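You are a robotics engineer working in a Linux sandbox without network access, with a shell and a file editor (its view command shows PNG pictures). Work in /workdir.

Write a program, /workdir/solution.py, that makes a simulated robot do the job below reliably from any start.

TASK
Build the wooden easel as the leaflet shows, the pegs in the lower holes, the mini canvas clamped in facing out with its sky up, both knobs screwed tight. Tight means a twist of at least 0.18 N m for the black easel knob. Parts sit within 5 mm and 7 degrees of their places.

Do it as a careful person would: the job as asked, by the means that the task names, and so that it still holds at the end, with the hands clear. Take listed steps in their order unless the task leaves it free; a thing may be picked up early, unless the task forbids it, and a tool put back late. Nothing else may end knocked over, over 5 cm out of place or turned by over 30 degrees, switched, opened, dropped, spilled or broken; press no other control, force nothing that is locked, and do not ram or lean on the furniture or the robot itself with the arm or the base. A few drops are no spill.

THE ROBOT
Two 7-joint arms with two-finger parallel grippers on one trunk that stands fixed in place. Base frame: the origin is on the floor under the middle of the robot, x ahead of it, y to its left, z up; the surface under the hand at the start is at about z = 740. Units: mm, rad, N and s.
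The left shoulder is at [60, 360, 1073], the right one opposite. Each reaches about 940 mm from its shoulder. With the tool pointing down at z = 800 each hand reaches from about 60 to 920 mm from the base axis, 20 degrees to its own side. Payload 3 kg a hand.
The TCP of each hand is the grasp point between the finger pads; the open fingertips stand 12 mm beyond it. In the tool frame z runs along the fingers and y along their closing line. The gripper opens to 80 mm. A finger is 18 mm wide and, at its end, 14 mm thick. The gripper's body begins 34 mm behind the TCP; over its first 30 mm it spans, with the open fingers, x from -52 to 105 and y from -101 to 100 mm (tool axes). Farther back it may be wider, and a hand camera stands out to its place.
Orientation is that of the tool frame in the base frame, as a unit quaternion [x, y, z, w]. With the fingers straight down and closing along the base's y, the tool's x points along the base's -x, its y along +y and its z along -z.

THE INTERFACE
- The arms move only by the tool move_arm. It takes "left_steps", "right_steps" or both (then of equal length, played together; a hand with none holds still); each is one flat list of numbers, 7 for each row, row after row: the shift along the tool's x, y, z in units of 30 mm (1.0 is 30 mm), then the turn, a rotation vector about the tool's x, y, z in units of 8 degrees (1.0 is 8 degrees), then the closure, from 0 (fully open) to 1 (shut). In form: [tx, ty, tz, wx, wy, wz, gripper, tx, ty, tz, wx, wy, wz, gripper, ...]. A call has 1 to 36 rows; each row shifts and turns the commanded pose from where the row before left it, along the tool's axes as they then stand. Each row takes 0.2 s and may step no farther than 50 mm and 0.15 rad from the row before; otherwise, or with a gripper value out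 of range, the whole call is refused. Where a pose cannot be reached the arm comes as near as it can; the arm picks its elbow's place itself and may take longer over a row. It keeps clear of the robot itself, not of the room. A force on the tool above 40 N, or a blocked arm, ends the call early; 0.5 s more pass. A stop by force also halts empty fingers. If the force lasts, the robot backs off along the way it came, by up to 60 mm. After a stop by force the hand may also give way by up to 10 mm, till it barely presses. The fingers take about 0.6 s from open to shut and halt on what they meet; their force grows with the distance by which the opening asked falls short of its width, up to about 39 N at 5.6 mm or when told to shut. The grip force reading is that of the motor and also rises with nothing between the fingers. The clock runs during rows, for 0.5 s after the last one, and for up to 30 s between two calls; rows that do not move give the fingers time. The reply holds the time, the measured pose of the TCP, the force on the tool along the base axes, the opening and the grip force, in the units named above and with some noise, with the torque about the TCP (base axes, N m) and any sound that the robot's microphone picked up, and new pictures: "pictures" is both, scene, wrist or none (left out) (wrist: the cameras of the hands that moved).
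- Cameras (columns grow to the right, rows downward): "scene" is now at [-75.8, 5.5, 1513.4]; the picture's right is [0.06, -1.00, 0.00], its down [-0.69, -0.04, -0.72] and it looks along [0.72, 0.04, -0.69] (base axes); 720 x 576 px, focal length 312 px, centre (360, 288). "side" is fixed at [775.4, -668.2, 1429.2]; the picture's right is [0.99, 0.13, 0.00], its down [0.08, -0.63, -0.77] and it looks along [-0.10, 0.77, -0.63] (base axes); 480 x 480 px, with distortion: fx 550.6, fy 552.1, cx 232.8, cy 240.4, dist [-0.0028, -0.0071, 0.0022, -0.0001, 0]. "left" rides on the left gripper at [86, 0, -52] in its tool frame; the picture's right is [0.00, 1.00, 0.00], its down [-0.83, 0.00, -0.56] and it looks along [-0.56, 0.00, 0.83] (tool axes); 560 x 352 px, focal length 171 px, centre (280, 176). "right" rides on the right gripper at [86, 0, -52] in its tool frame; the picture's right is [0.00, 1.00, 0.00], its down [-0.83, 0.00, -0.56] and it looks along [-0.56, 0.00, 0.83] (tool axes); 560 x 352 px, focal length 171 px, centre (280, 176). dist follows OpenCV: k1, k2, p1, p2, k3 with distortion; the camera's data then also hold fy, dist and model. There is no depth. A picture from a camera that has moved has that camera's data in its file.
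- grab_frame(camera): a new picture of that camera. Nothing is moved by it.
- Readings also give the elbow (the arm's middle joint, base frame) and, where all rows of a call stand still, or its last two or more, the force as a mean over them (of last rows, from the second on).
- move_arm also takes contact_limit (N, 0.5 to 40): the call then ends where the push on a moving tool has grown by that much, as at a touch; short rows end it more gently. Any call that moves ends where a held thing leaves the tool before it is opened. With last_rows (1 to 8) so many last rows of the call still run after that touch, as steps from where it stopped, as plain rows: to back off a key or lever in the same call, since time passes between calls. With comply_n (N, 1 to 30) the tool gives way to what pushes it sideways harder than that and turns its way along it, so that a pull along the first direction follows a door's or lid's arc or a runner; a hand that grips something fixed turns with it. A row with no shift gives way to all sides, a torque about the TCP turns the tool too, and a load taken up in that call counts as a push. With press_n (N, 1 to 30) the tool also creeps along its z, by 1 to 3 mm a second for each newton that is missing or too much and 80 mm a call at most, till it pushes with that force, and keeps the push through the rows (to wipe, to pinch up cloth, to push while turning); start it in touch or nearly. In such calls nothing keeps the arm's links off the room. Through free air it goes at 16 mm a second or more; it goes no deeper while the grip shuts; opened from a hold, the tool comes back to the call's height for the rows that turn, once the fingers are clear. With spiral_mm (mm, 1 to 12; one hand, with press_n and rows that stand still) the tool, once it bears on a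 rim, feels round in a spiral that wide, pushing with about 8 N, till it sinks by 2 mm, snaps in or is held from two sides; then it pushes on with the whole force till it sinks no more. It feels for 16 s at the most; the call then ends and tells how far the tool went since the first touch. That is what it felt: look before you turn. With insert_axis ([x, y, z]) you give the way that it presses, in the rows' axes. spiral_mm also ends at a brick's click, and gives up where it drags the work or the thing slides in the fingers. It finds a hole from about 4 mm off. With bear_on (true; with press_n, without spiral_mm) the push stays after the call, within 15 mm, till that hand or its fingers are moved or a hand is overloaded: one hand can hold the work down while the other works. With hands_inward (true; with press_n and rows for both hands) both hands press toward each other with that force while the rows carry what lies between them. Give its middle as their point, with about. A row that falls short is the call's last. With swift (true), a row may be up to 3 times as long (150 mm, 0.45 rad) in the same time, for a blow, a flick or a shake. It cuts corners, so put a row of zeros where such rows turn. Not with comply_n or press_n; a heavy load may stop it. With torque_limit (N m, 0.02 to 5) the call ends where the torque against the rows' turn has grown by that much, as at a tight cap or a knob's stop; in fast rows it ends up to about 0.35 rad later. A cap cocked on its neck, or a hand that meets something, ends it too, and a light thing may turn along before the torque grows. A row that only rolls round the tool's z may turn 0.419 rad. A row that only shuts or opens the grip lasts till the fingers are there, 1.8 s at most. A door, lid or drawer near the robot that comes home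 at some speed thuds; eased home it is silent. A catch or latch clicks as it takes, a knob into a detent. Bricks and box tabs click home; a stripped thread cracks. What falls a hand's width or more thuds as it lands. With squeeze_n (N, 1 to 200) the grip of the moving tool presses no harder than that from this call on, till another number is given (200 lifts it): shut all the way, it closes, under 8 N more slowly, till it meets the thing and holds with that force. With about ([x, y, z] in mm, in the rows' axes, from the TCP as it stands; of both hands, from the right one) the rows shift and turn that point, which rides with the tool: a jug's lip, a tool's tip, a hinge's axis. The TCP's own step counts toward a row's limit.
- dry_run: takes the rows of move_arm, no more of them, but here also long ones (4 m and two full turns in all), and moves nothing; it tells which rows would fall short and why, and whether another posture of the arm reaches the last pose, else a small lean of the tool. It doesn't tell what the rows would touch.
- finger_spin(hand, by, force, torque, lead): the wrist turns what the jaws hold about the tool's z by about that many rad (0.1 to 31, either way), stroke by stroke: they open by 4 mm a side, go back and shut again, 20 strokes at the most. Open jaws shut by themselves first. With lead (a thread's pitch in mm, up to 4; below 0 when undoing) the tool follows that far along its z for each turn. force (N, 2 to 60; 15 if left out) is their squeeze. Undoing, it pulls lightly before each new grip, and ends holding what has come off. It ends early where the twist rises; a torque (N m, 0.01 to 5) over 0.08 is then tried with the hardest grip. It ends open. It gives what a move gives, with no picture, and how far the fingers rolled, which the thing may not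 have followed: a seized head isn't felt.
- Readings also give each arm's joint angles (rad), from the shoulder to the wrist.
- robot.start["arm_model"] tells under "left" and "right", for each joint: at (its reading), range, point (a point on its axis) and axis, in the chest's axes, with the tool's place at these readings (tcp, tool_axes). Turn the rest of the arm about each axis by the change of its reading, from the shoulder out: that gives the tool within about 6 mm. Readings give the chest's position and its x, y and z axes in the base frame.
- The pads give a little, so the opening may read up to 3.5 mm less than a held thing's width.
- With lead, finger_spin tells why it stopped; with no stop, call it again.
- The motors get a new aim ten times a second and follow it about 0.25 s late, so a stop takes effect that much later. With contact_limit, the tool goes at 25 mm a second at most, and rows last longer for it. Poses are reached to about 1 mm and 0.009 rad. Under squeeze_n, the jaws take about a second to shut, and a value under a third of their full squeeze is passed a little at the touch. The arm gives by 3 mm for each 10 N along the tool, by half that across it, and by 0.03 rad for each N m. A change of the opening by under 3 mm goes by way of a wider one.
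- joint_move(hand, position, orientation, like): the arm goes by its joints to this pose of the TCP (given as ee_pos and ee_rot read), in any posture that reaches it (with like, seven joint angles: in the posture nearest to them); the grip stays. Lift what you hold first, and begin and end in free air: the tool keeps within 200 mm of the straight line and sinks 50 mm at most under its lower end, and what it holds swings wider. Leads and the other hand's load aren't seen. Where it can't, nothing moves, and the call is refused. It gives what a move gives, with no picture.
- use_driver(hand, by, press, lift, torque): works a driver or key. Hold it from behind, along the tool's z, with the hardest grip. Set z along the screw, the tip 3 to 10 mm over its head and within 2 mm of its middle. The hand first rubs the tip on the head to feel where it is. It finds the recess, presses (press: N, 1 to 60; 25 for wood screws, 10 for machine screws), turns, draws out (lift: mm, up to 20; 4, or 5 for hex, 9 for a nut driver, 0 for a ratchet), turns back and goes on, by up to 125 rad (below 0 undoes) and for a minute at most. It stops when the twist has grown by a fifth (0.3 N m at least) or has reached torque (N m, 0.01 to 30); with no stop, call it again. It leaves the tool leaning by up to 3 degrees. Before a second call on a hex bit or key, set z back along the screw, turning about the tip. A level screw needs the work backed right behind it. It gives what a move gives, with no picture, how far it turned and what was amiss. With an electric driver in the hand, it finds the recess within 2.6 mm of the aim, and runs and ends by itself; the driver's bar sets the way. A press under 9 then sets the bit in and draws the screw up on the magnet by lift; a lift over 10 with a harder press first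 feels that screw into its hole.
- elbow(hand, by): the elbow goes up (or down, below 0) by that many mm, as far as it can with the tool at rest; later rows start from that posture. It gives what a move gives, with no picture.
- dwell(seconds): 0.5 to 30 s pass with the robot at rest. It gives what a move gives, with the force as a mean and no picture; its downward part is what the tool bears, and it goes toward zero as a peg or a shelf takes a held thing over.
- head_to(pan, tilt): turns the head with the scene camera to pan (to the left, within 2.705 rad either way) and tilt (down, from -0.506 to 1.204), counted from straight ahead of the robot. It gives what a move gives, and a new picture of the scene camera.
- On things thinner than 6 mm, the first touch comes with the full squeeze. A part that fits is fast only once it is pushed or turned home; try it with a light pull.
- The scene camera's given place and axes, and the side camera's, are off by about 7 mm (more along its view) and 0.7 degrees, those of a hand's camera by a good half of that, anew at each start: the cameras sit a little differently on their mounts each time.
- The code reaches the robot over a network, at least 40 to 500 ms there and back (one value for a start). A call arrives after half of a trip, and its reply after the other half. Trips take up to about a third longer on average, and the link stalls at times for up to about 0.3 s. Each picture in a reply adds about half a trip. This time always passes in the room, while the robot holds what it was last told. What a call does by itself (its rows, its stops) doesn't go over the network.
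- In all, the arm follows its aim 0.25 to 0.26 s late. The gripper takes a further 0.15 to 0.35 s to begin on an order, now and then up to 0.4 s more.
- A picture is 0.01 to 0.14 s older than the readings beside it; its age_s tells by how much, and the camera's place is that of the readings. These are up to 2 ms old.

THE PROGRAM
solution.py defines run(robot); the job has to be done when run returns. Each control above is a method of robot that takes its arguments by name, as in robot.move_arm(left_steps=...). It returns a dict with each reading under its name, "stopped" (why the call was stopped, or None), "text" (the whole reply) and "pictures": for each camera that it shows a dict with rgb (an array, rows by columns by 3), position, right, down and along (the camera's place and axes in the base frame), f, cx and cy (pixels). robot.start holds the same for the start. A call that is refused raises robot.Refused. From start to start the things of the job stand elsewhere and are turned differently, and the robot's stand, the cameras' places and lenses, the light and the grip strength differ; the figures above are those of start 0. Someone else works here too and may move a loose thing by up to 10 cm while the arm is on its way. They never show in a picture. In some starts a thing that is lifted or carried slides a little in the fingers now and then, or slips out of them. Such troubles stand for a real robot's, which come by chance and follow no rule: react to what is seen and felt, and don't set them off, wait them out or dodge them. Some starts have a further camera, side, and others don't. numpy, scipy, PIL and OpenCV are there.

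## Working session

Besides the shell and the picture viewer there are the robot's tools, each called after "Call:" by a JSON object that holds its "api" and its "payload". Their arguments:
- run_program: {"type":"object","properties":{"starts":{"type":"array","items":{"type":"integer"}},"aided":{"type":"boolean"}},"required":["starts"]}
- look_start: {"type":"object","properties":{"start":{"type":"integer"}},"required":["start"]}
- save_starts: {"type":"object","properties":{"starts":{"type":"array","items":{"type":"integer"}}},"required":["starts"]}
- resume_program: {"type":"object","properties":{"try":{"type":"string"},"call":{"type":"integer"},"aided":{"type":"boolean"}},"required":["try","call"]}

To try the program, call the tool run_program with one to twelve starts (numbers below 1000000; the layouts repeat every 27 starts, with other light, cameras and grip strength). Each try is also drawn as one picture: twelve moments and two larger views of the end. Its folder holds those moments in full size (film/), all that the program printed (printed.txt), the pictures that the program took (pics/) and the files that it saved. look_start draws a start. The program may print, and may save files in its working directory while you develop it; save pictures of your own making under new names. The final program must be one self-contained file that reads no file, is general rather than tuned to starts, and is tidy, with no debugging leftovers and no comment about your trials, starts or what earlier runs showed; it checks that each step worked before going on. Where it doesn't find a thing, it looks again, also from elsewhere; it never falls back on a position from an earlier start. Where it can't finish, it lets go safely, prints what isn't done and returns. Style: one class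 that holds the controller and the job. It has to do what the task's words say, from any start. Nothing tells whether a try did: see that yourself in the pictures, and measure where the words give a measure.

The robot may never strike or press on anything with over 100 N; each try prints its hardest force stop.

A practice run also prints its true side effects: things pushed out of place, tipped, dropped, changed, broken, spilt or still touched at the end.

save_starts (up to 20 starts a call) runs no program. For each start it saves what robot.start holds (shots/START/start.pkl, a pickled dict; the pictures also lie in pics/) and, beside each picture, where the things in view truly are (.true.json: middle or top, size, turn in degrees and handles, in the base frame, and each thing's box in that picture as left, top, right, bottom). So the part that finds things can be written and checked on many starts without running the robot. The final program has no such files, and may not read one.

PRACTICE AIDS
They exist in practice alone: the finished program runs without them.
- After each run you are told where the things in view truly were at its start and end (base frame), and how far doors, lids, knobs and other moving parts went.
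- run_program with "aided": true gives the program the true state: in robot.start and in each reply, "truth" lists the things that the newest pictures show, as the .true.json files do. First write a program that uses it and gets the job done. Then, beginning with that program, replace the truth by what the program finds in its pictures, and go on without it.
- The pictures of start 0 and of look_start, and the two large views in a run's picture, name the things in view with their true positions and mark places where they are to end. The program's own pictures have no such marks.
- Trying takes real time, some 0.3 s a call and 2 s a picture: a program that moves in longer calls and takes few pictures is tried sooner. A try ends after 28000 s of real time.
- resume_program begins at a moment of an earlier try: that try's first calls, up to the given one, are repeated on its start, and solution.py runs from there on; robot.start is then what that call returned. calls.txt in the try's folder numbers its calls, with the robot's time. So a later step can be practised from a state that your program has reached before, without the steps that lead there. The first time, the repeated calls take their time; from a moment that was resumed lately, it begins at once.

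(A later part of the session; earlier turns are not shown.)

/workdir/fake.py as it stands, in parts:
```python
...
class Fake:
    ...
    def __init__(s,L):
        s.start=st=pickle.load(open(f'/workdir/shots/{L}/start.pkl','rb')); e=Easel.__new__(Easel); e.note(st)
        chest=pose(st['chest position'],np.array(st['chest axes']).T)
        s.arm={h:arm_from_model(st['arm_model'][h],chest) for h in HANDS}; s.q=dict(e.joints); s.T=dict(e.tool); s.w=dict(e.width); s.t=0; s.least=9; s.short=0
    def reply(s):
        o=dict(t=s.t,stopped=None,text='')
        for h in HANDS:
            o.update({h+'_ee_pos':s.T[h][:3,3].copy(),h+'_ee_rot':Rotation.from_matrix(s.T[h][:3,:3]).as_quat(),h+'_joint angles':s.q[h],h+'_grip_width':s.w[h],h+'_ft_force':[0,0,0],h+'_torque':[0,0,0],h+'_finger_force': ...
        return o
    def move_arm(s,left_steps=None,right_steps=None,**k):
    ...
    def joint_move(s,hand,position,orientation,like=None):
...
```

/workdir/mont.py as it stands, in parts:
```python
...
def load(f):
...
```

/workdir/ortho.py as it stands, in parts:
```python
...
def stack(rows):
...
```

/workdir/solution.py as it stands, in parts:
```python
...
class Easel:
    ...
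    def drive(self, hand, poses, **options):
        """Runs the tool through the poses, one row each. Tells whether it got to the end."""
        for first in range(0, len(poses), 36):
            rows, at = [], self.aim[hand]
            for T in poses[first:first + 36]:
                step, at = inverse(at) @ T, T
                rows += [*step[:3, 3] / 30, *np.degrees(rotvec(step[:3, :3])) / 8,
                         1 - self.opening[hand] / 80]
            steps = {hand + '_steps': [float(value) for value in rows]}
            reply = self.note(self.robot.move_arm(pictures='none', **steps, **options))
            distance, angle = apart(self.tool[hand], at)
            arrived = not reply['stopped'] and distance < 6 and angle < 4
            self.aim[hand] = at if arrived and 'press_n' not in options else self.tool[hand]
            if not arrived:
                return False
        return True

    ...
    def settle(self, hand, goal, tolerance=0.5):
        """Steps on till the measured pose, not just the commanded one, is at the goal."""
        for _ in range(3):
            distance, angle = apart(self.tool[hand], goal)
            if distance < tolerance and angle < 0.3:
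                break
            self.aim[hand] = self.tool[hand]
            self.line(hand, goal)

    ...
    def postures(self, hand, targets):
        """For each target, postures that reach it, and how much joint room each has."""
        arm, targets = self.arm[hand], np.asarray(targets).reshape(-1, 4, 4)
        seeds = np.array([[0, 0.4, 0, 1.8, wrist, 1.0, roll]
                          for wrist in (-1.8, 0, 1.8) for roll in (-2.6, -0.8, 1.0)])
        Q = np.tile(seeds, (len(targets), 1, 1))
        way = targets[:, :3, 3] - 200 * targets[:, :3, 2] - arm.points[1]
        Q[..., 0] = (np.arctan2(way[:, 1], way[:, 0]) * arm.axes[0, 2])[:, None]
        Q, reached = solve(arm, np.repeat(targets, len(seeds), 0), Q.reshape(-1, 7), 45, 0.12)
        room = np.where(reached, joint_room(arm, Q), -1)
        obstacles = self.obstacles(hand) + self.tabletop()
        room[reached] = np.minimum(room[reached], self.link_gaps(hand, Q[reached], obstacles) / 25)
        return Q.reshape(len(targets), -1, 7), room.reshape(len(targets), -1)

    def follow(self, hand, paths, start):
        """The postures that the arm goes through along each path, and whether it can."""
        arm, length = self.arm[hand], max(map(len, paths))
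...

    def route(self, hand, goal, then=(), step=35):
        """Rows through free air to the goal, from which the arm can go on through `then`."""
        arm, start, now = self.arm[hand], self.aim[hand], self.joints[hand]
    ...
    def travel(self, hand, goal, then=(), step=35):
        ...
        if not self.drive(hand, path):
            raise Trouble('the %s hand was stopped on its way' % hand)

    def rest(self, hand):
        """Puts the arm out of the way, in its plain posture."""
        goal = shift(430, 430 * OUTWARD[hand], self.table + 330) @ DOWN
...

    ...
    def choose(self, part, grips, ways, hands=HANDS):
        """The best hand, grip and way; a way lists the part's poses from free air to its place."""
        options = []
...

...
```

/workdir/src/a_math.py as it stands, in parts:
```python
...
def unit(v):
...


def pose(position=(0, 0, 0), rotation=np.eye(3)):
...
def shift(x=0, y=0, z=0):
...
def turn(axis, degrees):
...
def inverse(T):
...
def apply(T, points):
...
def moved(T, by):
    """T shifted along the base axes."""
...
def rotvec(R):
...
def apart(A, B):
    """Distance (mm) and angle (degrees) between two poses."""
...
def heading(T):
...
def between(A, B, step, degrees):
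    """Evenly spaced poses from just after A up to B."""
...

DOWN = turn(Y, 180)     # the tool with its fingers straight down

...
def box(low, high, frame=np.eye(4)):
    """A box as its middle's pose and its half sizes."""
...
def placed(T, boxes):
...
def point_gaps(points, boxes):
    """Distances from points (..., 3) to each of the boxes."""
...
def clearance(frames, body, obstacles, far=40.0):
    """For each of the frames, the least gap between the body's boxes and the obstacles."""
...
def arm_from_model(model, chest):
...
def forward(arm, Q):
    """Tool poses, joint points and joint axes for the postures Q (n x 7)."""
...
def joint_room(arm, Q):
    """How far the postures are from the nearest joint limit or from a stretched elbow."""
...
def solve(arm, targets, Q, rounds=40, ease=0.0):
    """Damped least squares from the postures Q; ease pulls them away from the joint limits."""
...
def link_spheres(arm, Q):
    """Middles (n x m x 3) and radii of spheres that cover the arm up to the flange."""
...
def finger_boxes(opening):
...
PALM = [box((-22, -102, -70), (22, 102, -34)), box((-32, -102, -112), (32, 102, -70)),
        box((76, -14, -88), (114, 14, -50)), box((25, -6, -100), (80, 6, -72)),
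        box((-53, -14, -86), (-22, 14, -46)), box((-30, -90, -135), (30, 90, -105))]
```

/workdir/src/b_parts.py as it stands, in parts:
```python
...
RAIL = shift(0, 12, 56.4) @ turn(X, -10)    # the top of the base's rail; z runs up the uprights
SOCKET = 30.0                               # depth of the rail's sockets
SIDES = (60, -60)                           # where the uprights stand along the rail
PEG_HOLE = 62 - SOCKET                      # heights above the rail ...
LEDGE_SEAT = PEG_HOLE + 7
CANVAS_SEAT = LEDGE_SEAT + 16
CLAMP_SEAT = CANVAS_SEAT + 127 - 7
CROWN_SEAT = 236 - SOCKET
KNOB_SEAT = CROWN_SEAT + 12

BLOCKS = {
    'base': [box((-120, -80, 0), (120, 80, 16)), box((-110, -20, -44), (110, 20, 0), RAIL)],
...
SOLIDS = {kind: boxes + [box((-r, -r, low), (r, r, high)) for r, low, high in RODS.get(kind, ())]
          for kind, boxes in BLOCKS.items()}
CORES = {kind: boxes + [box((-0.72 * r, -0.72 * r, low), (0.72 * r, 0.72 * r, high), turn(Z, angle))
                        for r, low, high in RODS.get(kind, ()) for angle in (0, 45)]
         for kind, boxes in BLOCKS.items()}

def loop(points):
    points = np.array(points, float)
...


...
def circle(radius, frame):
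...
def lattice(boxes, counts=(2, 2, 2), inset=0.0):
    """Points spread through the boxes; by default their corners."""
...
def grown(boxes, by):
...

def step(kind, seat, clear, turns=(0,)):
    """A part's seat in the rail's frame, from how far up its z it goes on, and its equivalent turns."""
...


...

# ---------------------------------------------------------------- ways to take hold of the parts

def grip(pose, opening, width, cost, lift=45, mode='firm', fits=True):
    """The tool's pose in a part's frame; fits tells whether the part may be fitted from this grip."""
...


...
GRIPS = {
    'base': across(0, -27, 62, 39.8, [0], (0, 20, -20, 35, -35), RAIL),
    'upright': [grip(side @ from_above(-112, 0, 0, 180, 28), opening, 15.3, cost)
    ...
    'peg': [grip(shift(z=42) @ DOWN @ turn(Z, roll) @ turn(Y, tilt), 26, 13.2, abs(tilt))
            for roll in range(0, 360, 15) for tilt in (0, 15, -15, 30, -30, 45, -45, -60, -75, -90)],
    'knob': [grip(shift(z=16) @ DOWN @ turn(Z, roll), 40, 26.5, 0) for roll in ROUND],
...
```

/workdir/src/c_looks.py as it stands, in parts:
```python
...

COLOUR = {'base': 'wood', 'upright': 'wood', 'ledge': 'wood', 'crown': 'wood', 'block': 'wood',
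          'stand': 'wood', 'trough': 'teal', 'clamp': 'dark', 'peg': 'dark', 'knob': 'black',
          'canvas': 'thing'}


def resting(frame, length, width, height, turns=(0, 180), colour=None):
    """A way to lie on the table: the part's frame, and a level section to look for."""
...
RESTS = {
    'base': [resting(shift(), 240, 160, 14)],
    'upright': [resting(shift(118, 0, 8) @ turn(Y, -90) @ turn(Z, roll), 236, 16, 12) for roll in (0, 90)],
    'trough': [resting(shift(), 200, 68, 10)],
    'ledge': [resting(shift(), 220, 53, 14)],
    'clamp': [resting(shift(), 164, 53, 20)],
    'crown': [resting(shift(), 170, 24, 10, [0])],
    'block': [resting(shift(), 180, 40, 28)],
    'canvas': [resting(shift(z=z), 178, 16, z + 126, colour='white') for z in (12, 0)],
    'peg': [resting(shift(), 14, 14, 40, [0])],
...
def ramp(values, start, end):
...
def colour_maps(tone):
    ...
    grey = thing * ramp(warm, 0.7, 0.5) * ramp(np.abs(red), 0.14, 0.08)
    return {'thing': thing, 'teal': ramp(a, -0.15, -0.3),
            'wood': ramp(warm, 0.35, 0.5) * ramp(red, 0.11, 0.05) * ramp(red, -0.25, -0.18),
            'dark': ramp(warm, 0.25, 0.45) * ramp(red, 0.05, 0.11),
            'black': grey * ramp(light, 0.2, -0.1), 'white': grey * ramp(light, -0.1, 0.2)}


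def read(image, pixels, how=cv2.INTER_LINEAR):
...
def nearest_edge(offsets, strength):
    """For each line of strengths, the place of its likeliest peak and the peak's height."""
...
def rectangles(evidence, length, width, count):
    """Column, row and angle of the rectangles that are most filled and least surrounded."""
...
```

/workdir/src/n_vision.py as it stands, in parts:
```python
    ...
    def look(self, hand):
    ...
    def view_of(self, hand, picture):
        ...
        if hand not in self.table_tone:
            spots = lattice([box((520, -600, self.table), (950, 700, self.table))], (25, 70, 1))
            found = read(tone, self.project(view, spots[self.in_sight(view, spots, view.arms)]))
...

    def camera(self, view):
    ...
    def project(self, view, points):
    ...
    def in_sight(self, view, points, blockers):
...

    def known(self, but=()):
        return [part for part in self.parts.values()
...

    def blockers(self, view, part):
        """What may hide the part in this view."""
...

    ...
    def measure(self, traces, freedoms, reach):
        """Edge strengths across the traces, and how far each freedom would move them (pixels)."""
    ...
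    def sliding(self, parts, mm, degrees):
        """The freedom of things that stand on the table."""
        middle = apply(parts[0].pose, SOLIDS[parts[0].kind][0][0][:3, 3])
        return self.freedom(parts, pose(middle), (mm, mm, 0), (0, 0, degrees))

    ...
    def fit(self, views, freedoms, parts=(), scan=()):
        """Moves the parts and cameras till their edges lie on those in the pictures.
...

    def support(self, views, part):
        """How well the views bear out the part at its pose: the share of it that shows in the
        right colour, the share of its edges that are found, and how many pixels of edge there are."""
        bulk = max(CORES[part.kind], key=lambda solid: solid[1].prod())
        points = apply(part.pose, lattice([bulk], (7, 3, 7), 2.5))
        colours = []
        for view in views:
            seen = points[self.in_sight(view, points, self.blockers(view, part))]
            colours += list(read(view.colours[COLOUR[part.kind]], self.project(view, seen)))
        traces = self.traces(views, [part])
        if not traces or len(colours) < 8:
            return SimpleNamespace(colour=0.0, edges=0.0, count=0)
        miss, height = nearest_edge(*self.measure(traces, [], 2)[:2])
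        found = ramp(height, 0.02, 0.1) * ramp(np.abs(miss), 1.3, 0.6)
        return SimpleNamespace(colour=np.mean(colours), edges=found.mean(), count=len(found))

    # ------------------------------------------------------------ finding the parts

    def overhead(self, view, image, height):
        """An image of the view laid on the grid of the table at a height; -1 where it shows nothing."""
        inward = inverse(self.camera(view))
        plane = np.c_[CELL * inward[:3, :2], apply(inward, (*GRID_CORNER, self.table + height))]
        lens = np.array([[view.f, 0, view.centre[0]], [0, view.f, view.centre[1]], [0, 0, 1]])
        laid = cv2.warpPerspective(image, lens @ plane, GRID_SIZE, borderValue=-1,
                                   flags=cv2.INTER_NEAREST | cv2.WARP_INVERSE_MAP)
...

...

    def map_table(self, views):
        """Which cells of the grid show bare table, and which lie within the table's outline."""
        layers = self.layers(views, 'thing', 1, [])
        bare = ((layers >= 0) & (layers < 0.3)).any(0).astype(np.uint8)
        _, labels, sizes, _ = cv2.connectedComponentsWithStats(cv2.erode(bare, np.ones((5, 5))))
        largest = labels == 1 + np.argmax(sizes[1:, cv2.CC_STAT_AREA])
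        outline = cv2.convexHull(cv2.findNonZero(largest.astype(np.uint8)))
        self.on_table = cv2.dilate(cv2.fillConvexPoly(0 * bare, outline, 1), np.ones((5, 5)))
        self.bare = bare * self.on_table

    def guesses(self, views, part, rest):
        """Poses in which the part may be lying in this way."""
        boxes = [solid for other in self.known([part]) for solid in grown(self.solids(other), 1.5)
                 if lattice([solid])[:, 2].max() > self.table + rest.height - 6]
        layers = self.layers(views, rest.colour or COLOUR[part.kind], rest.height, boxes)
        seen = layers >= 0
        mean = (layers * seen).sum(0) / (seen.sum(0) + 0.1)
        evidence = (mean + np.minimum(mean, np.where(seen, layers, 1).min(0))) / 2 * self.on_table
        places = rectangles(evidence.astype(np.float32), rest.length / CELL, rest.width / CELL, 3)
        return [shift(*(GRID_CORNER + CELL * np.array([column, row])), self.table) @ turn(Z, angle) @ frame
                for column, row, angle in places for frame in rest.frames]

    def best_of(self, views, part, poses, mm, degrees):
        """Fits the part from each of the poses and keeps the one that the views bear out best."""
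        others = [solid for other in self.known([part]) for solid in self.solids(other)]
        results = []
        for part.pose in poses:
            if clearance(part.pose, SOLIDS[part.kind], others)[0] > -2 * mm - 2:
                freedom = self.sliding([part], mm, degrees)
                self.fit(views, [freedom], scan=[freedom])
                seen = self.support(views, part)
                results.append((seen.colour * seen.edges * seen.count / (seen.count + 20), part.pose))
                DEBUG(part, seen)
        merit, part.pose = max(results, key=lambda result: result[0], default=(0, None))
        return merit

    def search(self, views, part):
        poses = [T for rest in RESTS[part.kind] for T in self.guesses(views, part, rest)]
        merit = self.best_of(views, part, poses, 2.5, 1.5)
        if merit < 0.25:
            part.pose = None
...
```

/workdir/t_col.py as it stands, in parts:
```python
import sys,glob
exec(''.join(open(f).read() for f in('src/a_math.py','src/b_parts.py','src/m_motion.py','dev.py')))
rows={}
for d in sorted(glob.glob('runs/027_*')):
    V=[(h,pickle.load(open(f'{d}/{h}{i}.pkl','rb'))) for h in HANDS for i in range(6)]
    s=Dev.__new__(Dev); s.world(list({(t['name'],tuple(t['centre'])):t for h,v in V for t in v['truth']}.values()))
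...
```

```bash
cd /workdir && python - <<'EOF'
p='src/b_parts.py'; s=open(p).read()
a=s.index("def step(kind"); b=s.index("# ---------------------------------------------------------------- ways to take")
s=s[:a]+'''def leaflet_step(kind, seat, top, gate, feel, force, turns=(0,), aside=0):
    """A part's seat in the rail's frame. Along the seat's z, the part may first touch at the height
    top and is caught below the height gate; feel is the spacing of the search for that opening."""
    return SimpleNamespace(kind=kind, seat=seat, top=top, gate=gate, feel=feel, force=force,
                           turns=turns, aside=aside)


ROUND = range(0, 360, 30)
STEPS = [
    *[leaflet_step('upright', shift(x, 0, -SOCKET), SOCKET, 20, 2, 12, (0, 180)) for x in SIDES],
    leaflet_step('trough', shift(0, -16, 0), STUD_TIP, 194, 3, 6),
    *[leaflet_step('peg', shift(x, 20, PEG_HOLE) @ turn(X, 90), 28, 21, 1.5, 3, ROUND) for x in SIDES],
    leaflet_step('ledge', shift(0, -9.5, LEDGE_SEAT), STUD_TIP - LEDGE_SEAT, 194 - LEDGE_SEAT, 3, 6),
    leaflet_step('canvas', shift(0, -18, CANVAS_SEAT), 7, 3.5, 2, 4, aside=-15),
    leaflet_step('clamp', shift(0, -9.5, CLAMP_SEAT), STUD_TIP - 7 - CLAMP_SEAT, 12, 3, 6),
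    leaflet_step('crown', shift(0, 0, CROWN_SEAT), STUD_TIP - CROWN_SEAT, 17, 1.3, 6, (0, 180)),
    *[leaflet_step('knob', shift(x, 0, KNOB_SEAT), STUD_TIP - KNOB_SEAT, 8.5, 1.3, 3, ROUND) for x in SIDES],
]
FEELING = [(0, 0)] + [(r * np.cos(a), r * np.sin(a)) for r, n in ((1, 6), (2, 12))
                      for a in np.pi / 2 + np.arange(n) * 2 * np.pi / n]
SKELETON = placed(RAIL, [box((-100, -50, 0), (100, 18, 14))] + [
    box((x - 8, -8, 0), (x + 8, 8, STUD_TIP)) for x in SIDES])     # uprights and trough on the base


'''+s[b:]
s=s.replace("KNOB_SEAT = CROWN_SEAT + 12\n","KNOB_SEAT = CROWN_SEAT + 12\nSTUD_TIP = 260 - SOCKET\n")
s=s.replace("45, -45, -60, -75, -90)","45, 60, 75)")
s=s.replace("(0, 20, -20, 35, -35), RAIL),","(0, 20, -20, 35, -35), RAIL, lift=8),")
s=s.replace("def grip(pose,","def hold(pose,").replace("[grip(","[hold(")
open(p,'w').write(s)

p='src/c_looks.py'; s=open(p).read()
s=s.replace("""'crown': 'wood', 'block': 'wood',
          'stand': 'wood', 'trough': 'teal', 'clamp': 'dark', 'peg': 'dark', 'knob': 'black',
          'canvas': 'thing'}
""","""'crown': 'wood', 'block': 'thing',
          'stand': 'thing', 'trough': 'teal', 'clamp': 'dark', 'peg': 'dark', 'knob': 'black',
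          'canvas': 'thing'}
PAINTING = [(lattice([box((-70, 8 * side, low), (70, 8 * side, high))], (9, 1, 3)), side * Y, colour)
            for low, high, paint in ((88, 112, 'dark'), (35, 43, 'teal'))       # the sky and the sea
            for side, colour in ((-1, paint), (1, 'plain'))]
""")
s=s.replace("""    'block': [resting(shift(), 180, 40, 28)],
""","""    'block': [resting(shift(), 180, 40, 28, [0])],
    'stand': [resting(shift(), 120, 80, 10, [0])],
""")
s=s.replace("""    return {'thing': thing, 'teal': ramp(a, -0.15, -0.3),
""","""    teal, dark = ramp(a, -0.15, -0.3), ramp(warm, 0.25, 0.45) * ramp(red, 0.05, 0.11)
    return {'thing': thing, 'teal': teal, 'dark': dark, 'plain': (1 - teal) * (1 - dark),
""").replace("""            'dark': ramp(warm, 0.25, 0.45) * ramp(red, 0.05, 0.11),
""","")
s+='''

def tiles(mask, left=0, top=0):
    """Rectangles (left, top, right, bottom) that cover a mask closely."""
    if not mask.any():
        return []
    x, y, width, height = cv2.boundingRect(mask)
    mask, left, top = mask[y:y + height, x:x + width].copy(), left + x, top + y
    if (mask == 0).sum() < max(60, 0.15 * mask.size):
        return [(left, top, left + width, top + height)]
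    if width > height:
        return tiles(mask[:, :width // 2], left, top) + tiles(mask[:, width // 2:], left + width // 2, top)
    return tiles(mask[:height // 2], left, top) + tiles(mask[height // 2:], left, top + height // 2)
'''
open(p,'w').write(s)
EOF
cat > src/m_motion.py <<'EOF'


# ---------------------------------------------------------------- the controller

HANDS = ('left', 'right')
OTHER = {'left': 'right', 'right': 'left'}
OUTWARD = {'left': 1, 'right': -1}
CELL, GRID_CORNER, GRID_SIZE = 2.0, np.array([440.0, -700.0]), (330, 800)    # the map of the table
TABLE = 740.0
TABLETOP = [box((480, -1500, TABLE - 200), (1400, 900, TABLE))]
HOVER = shift(0, 0, -45)    # where the hand waits before a grip
STATIONS = {    # places of a hand's camera for a survey: x, y, height, bearing, tilt
    'left': [(520, 380, 320, 0, 0), (520, 80, 320, 0, 10), (680, 130, 290, -90, 34),
             (850, 130, 300, 180, 30), (860, 400, 300, 180, 30), (660, 540, 300, -90, 20)],
    'right': [(520, -330, 320, 0, 0), (520, -60, 320, 0, 10), (680, -120, 290, 90, 34),
              (850, -130, 300, 180, 30), (870, -380, 300, 180, 30), (640, -400, 300, 90, 25)]}
FIXTURES = ('stand', 'block')
FOUND = 0.25        # how well the pictures must bear out a part


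class Easel:
    """Finds the parts with the hands' cameras and builds the easel. A step that does not work
    raises RuntimeError; the robot then clears its hands, looks again and repeats the step."""

    def __init__(self, robot):
        self.robot = robot
        start = robot.start
        chest = pose(start['chest position'], np.array(start['chest axes']).T)
        self.arm = {hand: arm_from_model(start['arm_model'][hand], chest) for hand in HANDS}
        self.held, self.in_tool, self.grip = (dict.fromkeys(HANDS) for _ in range(3))
        self.note(start)
        self.aim = dict(self.tool)
        self.opening = dict.fromkeys(HANDS, 80.0)
        self.parts = [SimpleNamespace(kind=kind, pose=None, seat=None) for kind in (
            'base trough ledge clamp canvas stand knob knob block upright upright crown peg peg').split()]
        self.base = self.parts[0]
        self.room = [box((500, -900, TABLE), (1100, 900, TABLE + 160)),     # until the table is mapped
                     box((1000, -900, TABLE), (1200, 900, TABLE + 310))]
        self.outline = None
        self.mounting = dict.fromkeys(HANDS, shift())
        self.table_tone = {}
        self.surveys = 0

    # ------------------------------------------------------------ readings and rows

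    def note(self, reply):
        self.reply = reply
        self.tool = {hand: pose(reply[hand + '_ee_pos'],
                                Rotation.from_quat(reply[hand + '_ee_rot']).as_matrix())
                     for hand in HANDS}
        self.joints = {hand: np.array(reply[hand + '_joint angles']) for hand in HANDS}
        self.width = {hand: reply[hand + '_grip_width'] for hand in HANDS}
        for hand, part in self.held.items():
            if part:
                self.place(part, self.tool[hand] @ self.in_tool[hand])
        return reply

    def drive(self, hand, poses, **options):
        """Runs the tool through the poses, one row each. Tells whether it got to the end."""
        for first in range(0, len(poses), 36):
            rows, at = [], self.aim[hand]
            for T in poses[first:first + 36]:
                step, at = inverse(at) @ T, T
                rows += [*step[:3, 3] / 30, *np.degrees(rotvec(step[:3, :3])) / 8,
                         1 - self.opening[hand] / 80]
            steps = {hand + '_steps': [float(value) for value in rows]}
            reply = self.note(self.robot.move_arm(pictures='none', **steps, **options))
            distance, angle = apart(self.tool[hand], at)
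            arrived = not reply['stopped'] and distance < 9 and angle < 4
            self.aim[hand] = at if arrived else self.tool[hand]
            if self.held[hand] and self.width[hand] < self.grip[hand].width / 2:
                part, self.held[hand] = self.held[hand], None
                self.place(part, None)
                raise RuntimeError('the %s slipped out of the fingers' % part.kind)
            if not arrived:
                return False
        return True

    def line(self, hand, goal, step=20, degrees=5, **options):
        return self.drive(hand, between(self.aim[hand], goal, step, degrees), **options)

    def settle(self, hand, goal, tolerance=0.5):
        """Steps on till the measured pose, not just the commanded one, is at the goal."""
        for _ in range(3):
            distance, angle = apart(self.tool[hand], goal)
            if distance < tolerance and angle < 0.3:
                break
            self.aim[hand] = self.tool[hand]
            self.line(hand, goal)

    def fingers(self, hand, opening, **options):
        self.opening[hand] = float(np.clip(opening, 0, 80))
        self.drive(hand, [self.aim[hand]], **options)

    # ------------------------------------------------------------ where things are

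    def known(self, but=()):
        return [part for part in self.parts
                if part.pose is not None and not any(part is other for other in but)]

    def loose(self, kind):
        return [part for part in self.known() if part.kind == kind and part.seat is None]

    def group(self, part):
        """The part and, if it is the base, all that has been fitted to it."""
        return [part] + [other for other in self.parts if part is self.base and other.seat is not None]

    def place(self, part, T):
        part.pose = T
        for other in self.group(part)[1:]:
            other.pose = None if T is None else T @ RAIL @ other.seat

    def shape(self, part):
        return SOLIDS[part.kind] + [solid for other in self.group(part)[1:]
                                    for solid in placed(RAIL @ other.seat, SOLIDS[other.kind])]

    def solids(self, parts):
        return [solid for part in parts for solid in placed(part.pose, SOLIDS[part.kind])]

    def surroundings(self, part):
        return self.room + self.solids(self.known(self.group(part)))

    def obstacles(self, hand, but=()):
        """Everything on the table that the hand does not hold, and the other arm."""
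        held = self.group(self.held[hand]) if self.held[hand] else []
        return self.room + self.solids(self.known([*but, *held])) + self.arm_boxes(OTHER[hand])

    def arm_boxes(self, hand):
        middles, radii = link_spheres(self.arm[hand], self.joints[hand])
        boxes = [(pose(middle), np.full(3, 0.85 * r)) for middle, r in zip(middles[0], radii)]
        return boxes + placed(self.tool[hand], PALM + finger_boxes(self.width[hand]))

    def body(self, hand):
        part = self.held[hand]
        if part is None:
            return PALM + finger_boxes(self.opening[hand])
        return PALM + finger_boxes(self.width[hand]) + placed(self.in_tool[hand], self.shape(part))

    def inside_table(self, points):
        """How far each point lies within the table's outline."""
        edges = unit(np.roll(self.outline, -1, 0) - self.outline)
        return ((points[..., None, :2] - self.outline) * edges[:, ::-1] * (-1, 1)).sum(-1).min(-1)

    # ------------------------------------------------------------ planning the arms' ways

    def link_gaps(self, hand, Q, obstacles):
        middles, radii = link_spheres(self.arm[hand], Q)
        return (point_gaps(middles, obstacles + TABLETOP).min(-1) - radii).min(-1)

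    def postures(self, hand, targets):
        """For each target, postures that reach it, and how much joint room each has."""
        arm, targets = self.arm[hand], np.asarray(targets).reshape(-1, 4, 4)
        seeds = np.array([[0, 0.4, 0, 1.8, wrist, 1.0, roll]
                          for wrist in (-1.8, 0, 1.8) for roll in (-2.6, -0.8, 1.0)])
        Q = np.tile(seeds, (len(targets), 1, 1))
        way = targets[:, :3, 3] - 200 * targets[:, :3, 2] - arm.points[1]
        Q[..., 0] = (np.arctan2(way[:, 1], way[:, 0]) * arm.axes[0, 2])[:, None]
        Q, reached = solve(arm, np.repeat(targets, len(seeds), 0), Q.reshape(-1, 7), 45, 0.12)
        room = np.where(reached, joint_room(arm, Q), -1)
        room[reached] = np.minimum(room[reached], self.link_gaps(hand, Q[reached], self.obstacles(hand)) / 25)
        return Q.reshape(len(targets), -1, 7), room.reshape(len(targets), -1)

    def follow(self, hand, paths, start):
        """The postures that the arm goes through along each path, and whether it can."""
        arm, length = self.arm[hand], max(map(len, paths))
        poses = np.array([path + path[-1:] * (length - len(path)) for path in paths])
        Q, track = np.broadcast_to(start, (len(paths), 7)), []
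        possible = np.ones(len(paths), bool)
        for i in range(length):
            after, reached = solve(arm, poses[:, i], Q, 8)
            possible &= reached & (np.abs(after - Q).max(1) < 0.7)
            Q = after
            track.append(Q)
        return poses, np.stack(track, 1), possible

    def candidates(self, hand, goal):
        """Paths to the goal: over arches of several heights, with the turns that suit the joints."""
        arm, start, now = self.arm[hand], self.aim[hand], self.joints[hand]
        Q, room = self.postures(hand, [goal])
        ends = []
        for i in np.argsort(np.abs(Q[0] - now).sum(1)):
            if room[0, i] > 0 and all(np.abs(Q[0, i] - q).max() > 0.8 for q in ends):
                ends.append(Q[0, i])
        swings = [[start, goal]] + [
            [start, *forward(arm, now + np.linspace(0, 1, 5)[1:-1, None] * (q - now))[0], goal] for q in ends[:3]]
        top = max(start[2, 3], goal[2, 3])
        for swing, lift, pull in itertools.product(swings, (0, 40, 100, 170, 260), (0, 0.6)):
            corners = [T[:3, 3] + (top + lift - T[2, 3]) * (Z + pull * unit((arm.points[1] - T[:3, 3]) * (1, 1, 0)))
                       for T in (start, goal)]
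            stations = [pose(at, T[:3, :3]) for at, T in zip(np.linspace(*corners, len(swing)), swing)]
            yield through([start, *stations, goal], 28 if self.held[hand] else 35, 7)

    def route(self, hand, goal, then=()):
        """Rows through free air to the goal, from which the arm can go on through `then`."""
        paths = list(self.candidates(hand, goal))
        poses, track, possible = self.follow(hand, paths, self.joints[hand])
        _, onward, goes_on = self.follow(hand, [through([goal, *then], 30, 7)] * len(paths), track[:, -1])
        obstacles, body = self.obstacles(hand), self.body(hand)
        needed = [min(12, clearance([self.aim[hand], goal], body, boxes).min() - 1.5)
                  for boxes in (obstacles, TABLETOP)]
        best = np.inf, None
        for k in sorted(np.nonzero(possible & goes_on)[0], key=lambda k: len(paths[k])):
            n = len(paths[k])
            if n > best[0]:
                break
            gaps = [clearance(poses[k, :n], body, boxes) for boxes in (obstacles, TABLETOP)]
            links = self.link_gaps(hand, np.r_[track[k, :n], onward[k]], obstacles)
            if (np.min(gaps, 1) < needed).any() or links.min() < min(0, links[0] - 1):
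                continue
            room = joint_room(self.arm[hand], np.r_[track[k, n // 4:], onward[k]]).min()
            cost = (n + 0.5 * np.maximum(30 - np.min([*gaps, links[:n] + 15], 0), 0).sum()
                    + 150 * max(0.3 - room, 0))
            if self.held[hand]:
                middles = (poses[k, :n] @ self.in_tool[hand] @ body_middle(self.held[hand].kind))[:, :3, 3]
                cost += 0.1 * np.maximum(30 - self.inside_table(middles), 0).sum()
            if cost < best[0]:
                best = cost, paths[k]
        return best[1]

    def travel(self, hand, goal, then=()):
        path = self.route(hand, goal, then)
        if path is None:
            raise RuntimeError('the %s hand finds no way' % hand)
        if not self.drive(hand, path):
            raise RuntimeError('the %s hand was stopped on its way' % hand)

    def rest(self, hand):
        """Puts the arm out of the way, in its plain posture."""
        goal = shift(430, 430 * OUTWARD[hand], TABLE + 330) @ DOWN
        if max(apart(self.aim[hand], goal)) < 5:
            return
        path = (self.route(hand, goal) or self.route(hand, pose(goal[:3, 3], self.aim[hand][:3, :3]))
                or self.route(hand, goal @ turn(Z, 150)) or self.route(hand, goal @ turn(Z, -150)))
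        if not path or not self.drive(hand, path):
            raise RuntimeError('the %s hand cannot get clear' % hand)
        posture = solve(self.arm[hand], goal, [0, 0, 0, 2.2, 0, 1.0, 0])[0][0]
        if np.abs(posture - self.joints[hand]).max() > 0.3:
            self.note(self.robot.joint_move(
                hand=hand, position=goal[:3, 3].tolist(), like=posture.tolist(),
                orientation=Rotation.from_matrix(goal[:3, :3]).as_quat().tolist()))
            self.aim[hand] = self.tool[hand]

    # ------------------------------------------------------------ choosing hand, grip and way

    def imagine(self, more_room=()):
        """A copy of the controller to plan with."""
        trial = copy.copy(self)
        for name in ('aim', 'joints', 'opening', 'width', 'held', 'in_tool'):
            setattr(trial, name, dict(getattr(self, name)))
        trial.room = self.room + list(more_room)
        return trial

    def ease(self, hand, part, poses, grips):
        """The cost of holding the part at each pose with each grip; infinite where the hand cannot."""
        tools = np.array(poses)[:, None] @ np.array([grip.pose for grip in grips])
        openings = np.array([grip.opening for grip in grips])
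        obstacles, gaps = self.obstacles(hand, [part]), np.zeros(tools.shape[:2])
        for opening in set(openings):
            body, alike = PALM + finger_boxes(opening), tools[:, openings == opening]
            gaps[:, openings == opening] = np.min(
                [clearance(alike, body, obstacles, 10), clearance(alike @ HOVER, body, obstacles, 10),
                 8 * clearance(alike, body, TABLETOP, 2)], 0).reshape(len(poses), -1)
        costs = np.where(gaps > 1, 4 * np.maximum(10 - gaps, 0), np.inf)
        free = np.isfinite(costs)
        if free.any():
            room = self.postures(hand, tools[free])[1].max(1)
            costs[free] += np.where(room > 0.03, 150 * np.maximum(0.35 - room, 0), np.inf)
        return costs

    def glide(self, hand, tools, part):
        """In imagination: goes through free air to the first pose and straight on through the others."""
        path = self.route(hand, tools[0], tools[1:])
        if path is None:
            return False
        onward = through(tools, 15, 5)
        track, possible = self.follow(hand, [path + onward], self.joints[hand])[1:]
        self.aim[hand], self.joints[hand] = tools[-1], track[0, -1]
        body = PALM + finger_boxes(self.width[hand])
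        return possible[0] and clearance(onward, body, self.obstacles(hand, [part]), 2).min() > 1

    def rehearse(self, hand, part, grip, way):
        trial, at = self.imagine(), part.pose @ grip.pose
        trial.opening[hand] = trial.width[hand] = grip.opening
        if not trial.glide(hand, [at @ HOVER, at, moved(at, grip.lift * Z)], part):
            return False
        trial.held[hand], trial.in_tool[hand], trial.width[hand] = part, inverse(grip.pose), grip.width
        return trial.glide(hand, [T @ grip.pose for T in way.poses], part)

    def choose(self, part, grips, ways):
        """The best hand, grip and way; a way lists the part's poses from free air to its place."""
        options = []
        for hand in HANDS if grips and ways else ():
            taking = self.ease(hand, part, [part.pose], grips)[0] + [grip.cost for grip in grips]
            best = [i for i in np.argsort(taking)[:10] if np.isfinite(taking[i])]
            if best:
                placing = self.ease(hand, part, [way.poses[-1] for way in ways], [grips[i] for i in best])
                options += [(taking[i] + cost + way.cost, hand, grips[i], way)
                            for way, costs in zip(ways, placing) for i, cost in zip(best, costs) if cost < np.inf]
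        options.sort(key=lambda option: option[0])
        for _, hand, grip, way in options[:10] + options[10::max(1, len(options) // 20)]:
            if self.rehearse(hand, part, grip, way):
                return SimpleNamespace(part=part, hand=hand, grip=grip, way=way)
        return None
EOF
python - <<'EOF'
p='/workdir/src/a_math.py'; s=open(p).read()
s=s.replace('''DOWN = turn(Y, 180)''','''def through(corners, step, degrees):
    """Evenly spaced poses from just after the first corner through all the others."""
    return [T for A, B in zip(corners, corners[1:]) if max(apart(A, B)) > 0.01
            for T in between(A, B, step, degrees)] or [corners[-1]]


DOWN = turn(Y, 180)''')
open(p,'w').write(s)
p='/workdir/src/b_parts.py'; s=open(p).read()
s=s.replace('''def loop(points):''','''def bulk(kind):
    """The largest box of a part."""
    return max(CORES[kind], key=lambda solid: solid[1].prod())


def loop(points):''')
open(p,'w').write(s)
p='/workdir/src/m_motion.py'; s=open(p).read()
s=s.replace("body_middle(self.held[hand].kind))","bulk(self.held[hand].kind)[0])")
open(p,'w').write(s)

p='/workdir/src/n_vision.py'; s=open(p).read()
s=s.replace("self.table +","TABLE +").replace("self.table)","TABLE)")
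a=s.index("    def known(self"); b=s.index("    def blockers(")
s=s[:a]+s[b:]
s=s.replace("middle = apply(parts[0].pose, SOLIDS[parts[0].kind][0][0][:3, 3])","middle = (parts[0].pose @ bulk(parts[0].kind)[0])[:3, 3]")
a=s.index("    def support(self"); b=s.index("    # ------------------------------------------------------------ finding the parts")
s=s[:a]+'''    def support(self, views, part):
        """How well the views bear out the part at its pose, from 0 to 1: by the share of it that
        shows in the right colour and the share of its edges that are found."""
        patches = [(lattice([bulk(part.kind)], (7, 3, 7), 2.5), None, COLOUR[part.kind])]
        shares = []
        for points, normal, colour in patches + PAINTING * (part.kind == 'canvas'):
            values = []
            for view in views:
                eye = apply(inverse(part.pose), self.camera(view)[:3, 3])
                if normal is None or unit(eye - points.mean(0)) @ normal > 0.2:
                    seen = apply(part.pose, points)
                    seen = seen[self.in_sight(view, seen, self.blockers(view, part))]
                    values += list(read(view.colours[colour], self.project(view, seen)).ravel())
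            if len(values) >= 8:
                shares.append(np.mean(values))
        traces = self.traces(views, [part])
        if not traces or not shares:
            return 0.0
        miss, height = nearest_edge(*self.measure(traces, [], 2)[:2])
        found = ramp(height, 0.02, 0.1) * ramp(np.abs(miss), 1.3, 0.6)
        DEBUG(part, shares, found)
        return np.mean(shares) * found.sum() / (len(found) + 20)

'''+s[b:]
a=s.index("    def map_table(self")
s=s[:a]+'''    def map_table(self, views):
        """Finds the table's outline."""
        layers = self.layers(views, 'thing', 1, [])
        bare = ((layers >= 0) & (layers < 0.3)).any(0).astype(np.uint8)
        _, labels, sizes, _ = cv2.connectedComponentsWithStats(cv2.erode(bare, np.ones((5, 5))))
        largest = labels == 1 + np.argmax(sizes[1:, cv2.CC_STAT_AREA])
        outline = cv2.approxPolyDP(cv2.convexHull(cv2.findNonZero(largest.astype(np.uint8))), 2, True)
        self.on_table = cv2.dilate(cv2.fillConvexPoly(0 * bare, outline, 1), np.ones((5, 5)))
        self.outline = GRID_CORNER + CELL * outline[:, 0]

    def map_room(self, views):
        """Puts boxes round whatever else is on the table: where no view sees through to bare table."""
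        known = grown(self.solids(self.known()), 5)
        left = self.outline[:, 1].max()
        self.room = [box((-200, left, TABLE), (1400, left + 100, 2000))]
        allowed = cv2.erode(self.on_table, np.ones((11, 11)), borderValue=1)
        allowed[:, GRID_SIZE[0] // 2:] = 1
        for low, high in ((3, 25), (25, 55), (55, 95), (95, 160), (160, 230), (230, 300)):
            layers = self.layers(views, 'thing', low, known)
            filled = (layers > 0.7).any(0) & ~((layers >= 0) & (layers < 0.3)).any(0) & (allowed > 0)
            filled = cv2.morphologyEx(filled.astype(np.uint8), cv2.MORPH_OPEN, np.ones((5, 5)))
            if low > 50:
                allowed = cv2.erode(filled, np.ones((11, 11)))
            for tile in tiles(filled):
                near, far = GRID_CORNER + CELL * (np.reshape(tile, (2, 2)) - 0.5)
                self.room.append(box((*near, TABLE), (*far, TABLE + high)))

    def guesses(self, views, part, rest):
        """Poses in which the part may be lying in this way."""
        boxes = [solid for solid in grown(self.solids(self.known([part])), 1.5)
                 if lattice([solid])[:, 2].max() > TABLE + rest.height - 6]
        layers = self.layers(views, rest.colour or COLOUR[part.kind], rest.height, boxes)
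        seen = layers >= 0
        mean = (layers * seen).sum(0) / (seen.sum(0) + 0.1)
        evidence = (mean + np.minimum(mean, np.where(seen, layers, 1).min(0))) / 2 * self.on_table
        places = rectangles(evidence.astype(np.float32), rest.length / CELL, rest.width / CELL, 3)
        return [shift(*(GRID_CORNER + CELL * np.array([column, row])), TABLE) @ turn(Z, angle) @ frame
                for column, row, angle in places for frame in rest.frames]

    def hints(self, part):
        """The stand is likely to be under the canvas, and the block under the knobs."""
        if part.kind == 'stand':
            return [canvas.pose @ shift(z=TABLE - canvas.pose[2, 3]) for canvas in self.loose('canvas')]
        knobs = [knob.pose[:2, 3] for knob in self.loose('knob')] * (part.kind == 'block')
        return [shift(*a, TABLE) @ turn(Z, np.degrees(np.arctan2(*(b - a)[::-1]))) @ shift(-20)
                for a, b in itertools.permutations(knobs, 2)]

    def best_of(self, views, part, poses, mm=2.5, degrees=1.5):
        """Fits the part from each of the poses and keeps the one that the views bear out best."""
        others = self.solids(self.known(self.group(part)))
        best = FOUND, None
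        for T in poses:
            if clearance(T, [bulk(part.kind)], others)[0] > -mm - 2:
                self.place(part, T)
                freedom = self.sliding(self.group(part), mm, degrees)
                self.fit(views, [freedom], scan=[freedom])
                merit = self.support(views, part)
                if merit > best[0]:
                    best = merit, part.pose
        self.place(part, best[1])
        return best[0] if part.pose is not None else 0

    def search(self, views, part):
        self.place(part, None)
        poses = [T for rest in RESTS[part.kind] for T in self.guesses(views, part, rest)]
        return self.best_of(views, part, self.hints(part) + poses)

    def calibrate(self, views, scan=0):
        """Finds how the cameras sit on the hands, together with the places of the known parts."""
        cameras = [self.freedom([], None, (4, 4, 6), (0.5, 0.5, 0.5), hand) for hand in HANDS]
        places = [self.sliding(self.group(part), 3, 2) for part in self.known() if part.seat is None]
        if places:
            self.fit(views, cameras + places, scan=(cameras + places) * scan)

    def recognise(self, views):
        """Checks the parts that are known, and searches for the others."""
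        first = not self.known()
        if self.outline is None:
            self.map_table(views)
        if first:
            self.search(views, self.base)
            self.calibrate(views, 2)
            self.search(views, self.base)
            self.calibrate(views)
        for part in self.known():
            if part.seat is None:
                self.best_of(views, part, [part.pose])
        for part in self.parts:
            if part.pose is None and part.seat is None:
                self.search(views, part)
        if first:
            self.calibrate(views)
        self.map_room(views)

    def survey(self):
        """Looks over the whole table with both hands, each time from somewhat different places."""
        views = []
        nudge = 25 * self.surveys ** 0.5 * apply(turn(Z, 137 * self.surveys), X)
        self.surveys += 1
        self.rest('right')
        for hand in HANDS:
            self.opening[hand] = 80.0
            for x, y, height, bearing, tilt in STATIONS[hand]:
                station = shift(x, y, TABLE + height) @ turn(Z, bearing) @ DOWN @ turn(Y, tilt) @ shift(-86, 0, 52)
                for by in (nudge, nudge + 90 * OUTWARD[hand] * Y, (-40, 0, 100)):
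                    goal = moved(station, by)
                    roomy = clearance(goal, self.body(hand), self.obstacles(hand))[0] > 20
                    path = roomy and self.route(hand, goal)
                    if path:
                        if not self.drive(hand, path):
                            raise RuntimeError('the %s hand was stopped while looking round' % hand)
                        views.append(self.look(hand))
                        break
            self.rest(hand)
        self.recognise(views)
'''
open(p,'w').write(s)
EOF
cat > load.py <<'EOF'
import sys,glob,time
exec(''.join(open(f).read() for f in sorted(glob.glob('/workdir/src/*.py'))+['/workdir/dev.py','/workdir/fake.py']))
def survey_set(d):
    st=pickle.load(open(d+'/start.pkl','rb')); s=Easel(SimpleNamespace(start=st)); views=[]; truth={}
    for h in HANDS:
        o=OTHER[h]; s.tool[o]=shift(430,430*OUTWARD[o],1070)@DOWN; s.joints[o]=solve(s.arm[o],s.tool[o],[0,0,0,2.2,0,1,0])[0][0]
        for i in range(6):
            v=pickle.load(open(f'{d}/{h}{i}.pkl','rb')); s.tool[h]=v['tool']; views.append(s.view_of(h,v))
            truth.update({(t['name'],tuple(t['centre'])):t for t in v['truth']})
    return s,views,world(truth.values())
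def overlay(s,view,parts=None,k=1):
    im=cv2.resize(view.image[...,::-1].astype(np.uint8),None,fx=k,fy=k,interpolation=cv2.INTER_CUBIC)
    for t in s.traces([view],parts or s.known()):
        for u in s.project(view,apply(t.part.pose,t.points)): cv2.circle(im,tuple(np.round((u+.5)*k-.5).astype(int).tolist()),0,(0,255,0),-1)
    return im
COL=dict(base=(90,170,220),upright=(60,120,200),trough=(160,140,20),ledge=(40,140,230),clamp=(30,50,110),crown=(80,150,150),peg=(0,0,255),knob=(0,0,0),canvas=(200,60,200),block=(140,200,220),stand=(120,200,120))
def draw(parts,title,k=0.36,extra=(),outline=None):
    im=np.full((int(680*k),int(1600*k),3),255,np.uint8)
    px=lambda p:np.c_[(900-p[:,1])*k,(1120-p[:,0])*k].astype(np.int32)
    def bx(M,h,c,fill=False):
        pts=cv2.convexHull(px(lattice([(M,h)])))
        cv2.fillConvexPoly(im,pts,c) if fill else cv2.polylines(im,[pts],True,c,1)
    for M,h in sorted(extra,key=lambda b:b[1][2]): bx(M,h,(int(max(0,235-1.5*h[2])),)*3,True)
    if outline is not None: cv2.polylines(im,[px(outline)],True,(255,0,0))
    for p in parts:
        if p.pose is not None:
            for M,h in placed(p.pose,SOLIDS[p.kind]): bx(M,h,COL[p.kind])
    cv2.putText(im,title,(4,14),0,0.5,(0,0,255)); cv2.rectangle(im,(0,0),im.shape[1::-1],(0,0,0)); return im
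def sheet(ims,cols=3,out='v/a.png'):
    ims=list(ims)
    while len(ims)%cols: ims.append(ims[0]*0)
    cv2.imwrite(out,np.vstack([np.hstack(ims[i:i+cols]) for i in range(0,len(ims),cols)]))
EOF
cat > dev.py <<'EOF'

import pickle
np.set_printoptions(precision=1,suppress=True,linewidth=170)
KIND={'easel base':'base','easel upright':'upright','brush trough':'trough','canvas ledge':'ledge','dark canvas clamp':'clamp','crown rail':'crown','ledge peg':'peg','black easel knob':'knob','mini canvas':'canvas','fittings block':'block','slotted canvas block':'stand'}
VERBOSE=False
def DEBUG(part,shares,found):
    if VERBOSE: print('      ',part.kind,part.pose[:3,3],'%.0f'%heading(part.pose),np.round(100*np.array(shares)),'%.2f %d'%(found.mean(),len(found)))
def truepose(t):
    k=KIND[t['name']]; T=pose(t['centre'])@turn(Z,t['yaw'])
    if k=='upright' and t['tilt']>45: return T@turn(Y,-90)@shift(0,0,-130)
    T[2,3]=t['foot_top_z'][0]; return T
def world(truth):
    return [SimpleNamespace(kind=KIND[t['name']],pose=truepose(t),seat=None) for t in truth if t['name'] in KIND]
def err(p,T):
    if p.pose is None: return 'NONE'
    c=[t for t in T if t.kind==p.kind]
    if not c: return '?'
    t=min(c,key=lambda t:apart(t.pose,p.pose)[0]); c=(0,0,130) if p.kind=='upright' else (0,0,0)
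    d=apply(p.pose,c)-apply(t.pose,c); a=apart(t.pose,p.pose)[1]
    return '%.1f,%.1f'%tuple(d[:2])+('z%.0f'%d[2] if abs(d[2])>1 else '')+('' if p.kind in('peg','knob') else '/%.1f'%(min(a,180-a) if p.kind in('crown','stand') else a))
EOF
cat > t_vis.py <<'EOF'
exec(open('load.py').read())
ims=[]
for d in sorted(glob.glob('runs/027_*')):
    if [a for a in sys.argv[1:] if a!='v'] and d[-2:] not in sys.argv[1:]: continue
    VERBOSE='v' in sys.argv
    t=time.time(); s,views,T=survey_set(d); s.recognise(views); VERBOSE=False
    print(d[-2:],'%.0fs'%(time.time()-t),len(s.room),*[np.r_[s.mounting[h][:3,3],np.degrees(rotvec(s.mounting[h][:3,:3]))].round(1) for h in HANDS],s.inside_table(np.array([600.,0,0])))
    print('  ',' '.join('%s %.2f %s'%(p.kind[:3],s.support(views,p) if p.pose is not None else 0,err(p,T)) for p in s.parts))
    ims.append(draw(s.parts,d[-2:],extra=s.room,outline=s.outline)); pickle.dump((s.room,s.outline),open('v/room%s.pkl'%d[-2:],'wb'))
sheet(ims)
EOF
python t_vis.py
```

```text
36 28s 243 [ 0.  -2.7  4.3  0.3  0.   0.1] [-4.5  4.4 -0.5  0.7 -0.2  0.1] 91.22527803087758
   bas 0.70 0.2,0.7/0.4 tro 0.91 1.9,-0.7/0.3 led 0.88 1.9,-0.6/0.2 cla 0.89 1.1,-0.2/0.1 can 0.70 -0.8,1.7/0.1 sta 0.83 -0.4,1.5/0.1 kno 0.64 -0.2,1.4 kno 0.61 -0.3,0.7 blo 0.89 0.4,1.7/0.1 upr 0.86 1.2,0.2/0.4 upr 0.87 0.8,1.0/0.2 cro 0.91 1.5,0.1/0.3 peg 0.71 -0.2,1.8 peg 0.72 0.3,0.9
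39 33s 196 [ 4.1 -1.4 -4.7 -0.1 -0.6 -0.4] [-0.1 -0.5 -0.1  0.3 -0.1 -0.1] 85.75275596874023
   bas 0.74 0.5,-0.3/0.6 tro 0.88 0.7,-1.2/0.2 led 0.84 0.5,-0.3/0.3 cla 0.86 0.1,-0.3/0.2 can 0.78 1.7,-0.0/0.0 sta 0.89 1.6,0.0/0.3 kno 0.69 1.1,0.5 kno 0.69 0.7,0.3 blo 0.93 0.8,0.3/0.4 upr 0.78 0.3,-0.2/0.1 upr 0.80 0.4,-0.1/0.1 cro 0.88 -0.3,-1.2/0.4 peg 0.78 1.0,-0.2 peg 0.77 1.1,-0.8
41 30s 262 [-2.3  2.6  1.3  0.3 -0.1 -0.3] [ 4.9 -3.3 -3.5  0.  -0.2 -0.3] 87.93348397869406
   bas 0.85 0.3,-0.1/0.0 tro 0.93 -0.2,-0.6/0.3 led 0.89 0.2,-0.5/0.4 cla 0.94 0.2,0.1/0.1 can 0.79 1.0,-0.6/0.1 sta 0.87 0.9,-0.8/0.1 kno 0.72 0.2,-0.8 kno 0.72 0.3,-1.2 blo 0.94 -0.0,-1.5/0.0 upr 0.90 -0.3,-0.7/0.1 upr 0.88 -0.8,-0.3/0.2 cro 0.80 -0.9,0.3/0.2 peg 0.80 0.1,-0.8 peg 0.70 0.5,-0.4
44 29s 256 [ 1.7  0.3  4.4  0.4 -0.4  0.1] [ 0.5 -2.1 -2.5 -0.1  0.1  0.1] 39.293833057493494
   bas 0.79 0.8,0.4/0.3 tro 0.94 0.1,0.5/0.3 led 0.90 1.3,0.6/0.1 cla 0.92 0.1,0.9/0.2 can 0.70 -0.2,-1.1/0.0 sta 0.87 -0.5,-0.9/0.1 kno 0.69 -0.9,-0.1 kno 0.67 -1.2,-0.9 blo 0.92 -1.3,-0.5/0.2 upr 0.88 -0.3,-0.1/0.1 upr 0.83 0.4,0.1/0.0 cro 0.91 0.7,0.5/0.3 peg 0.79 -0.5,-0.8 peg 0.79 -0.5,-1.6
49 27s 249 [ 4.   1.5  4.4 -0.1 -0.2  0.2] [ 0.3  1.5  2.2  0.2 -0.5  0.1] 90.24076694328188
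   bas 0.74 1.6,-0.5/0.0 tro 0.82 2.3,-0.8/0.4 led 0.82 2.2,-0.7/0.5 cla 0.86 1.1,-0.9/0.0 can 0.73 1.2,-0.2/0.4 sta 0.80 1.0,-0.2/0.5 kno 0.65 0.5,0.7 kno 0.62 0.1,0.7 blo 0.92 0.1,0.3/0.3 upr 0.79 0.7,0.1/0.3 upr 0.76 1.1,-0.1/0.2 cro 0.90 1.3,-1.7/0.1 peg 0.74 0.8,-0.6 peg 0.75 0.2,-0.1
50 25s 199 [-0.   1.   0.3  0.5 -0.1  0. ] [-4.5 -1.  -4.7  0.1 -0.  -0. ] 85.43432484322302
   bas 0.82 -0.4,0.1/0.0 tro 0.90 0.2,0.4/0.2 led 0.90 1.2,-0.1/0.4 cla 0.94 0.6,0.5/0.6 can 0.73 -1.3,-0.8/0.1 sta 0.83 -1.1,-0.8/0.1 kno 0.51 -97.6,-93.6z-32 kno 0.48 7.8,-92.8z-32 blo 0.87 -1.0,-0.2/179.9 upr 0.84 -0.1,0.7/0.2 upr 0.84 0.1,-0.0/0.4 cro 0.91 0.9,-0.7/0.1 peg 0.80 -1.7,-0.6 peg 0.80 -1.0,0.5
55 24s 198 [-0.7 -0.6 -3.6  0.4 -0.3  0.1] [-0.2  1.8 -0.3 -0.  -0.2  0.1] 88.54486912676748
   bas 0.76 -0.2,-0.5/0.1 tro 0.92 -1.2,0.1/0.4 led 0.88 -0.5,-0.4/0.1 cla 0.92 -1.5,-0.1/0.3 can 0.75 0.8,-0.4/0.3 sta 0.86 0.6,-0.8/0.4 kno 0.68 0.1,-1.0 kno 0.69 -0.4,-0.6 blo 0.92 -0.2,-0.8/0.3 upr 0.82 -0.7,-1.3/0.1 upr 0.85 -1.1,-1.0/0.1 cro 0.91 -1.3,-0.5/0.3 peg 0.78 0.1,-1.2 peg 0.74 0.0,-0.7
56 23s 249 [-3.5 -1.1  5.2 -0.1  0.3 -0.1] [ 0.5  1.3  3.2  0.3  0.1 -0.2] 89.82737005768338
   bas 0.81 -0.0,-0.2/0.1 tro 0.91 1.6,-0.1/0.5 led 0.89 0.6,0.3/0.5 cla 0.94 1.4,-0.1/0.2 can 0.74 -1.1,-0.5/0.2 sta 0.88 -0.9,-0.3/0.1 kno 0.70 -1.1,0.3 kno 0.68 -1.0,0.5 blo 0.94 -0.4,0.3/0.3 upr 0.83 0.1,0.1/0.7 upr 0.84 0.4,0.3/0.6 cro 0.91 1.0,0.5/0.1 peg 0.79 -0.0,-0.1 peg 0.77 1.0,-0.9
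61 22s 195 [ 3.3  1.4 -2.1  0.2  0.   0.3] [-1.3  3.2 -2.2  0.1 -0.2  0.1] 90.83630503946985
   bas 0.81 -0.3,-0.3/0.7 tro 0.87 -1.0,0.6/0.1 led 0.88 -0.8,1.0/0.3 cla 0.86 -0.3,1.0/0.2 can 0.66 0.4,-1.2/0.0 sta 0.71 -0.1,-1.1/0.0 kno 0.55 -0.1,-1.4 kno 0.56 -0.7,-2.0 blo 0.86 -0.0,-1.5/0.6 upr 0.84 -0.2,-0.5/0.2 upr 0.71 -0.2,-0.7/0.3 cro 0.85 -0.1,1.2/0.2 peg 0.70 0.3,-2.2 peg 0.00 NONE
```

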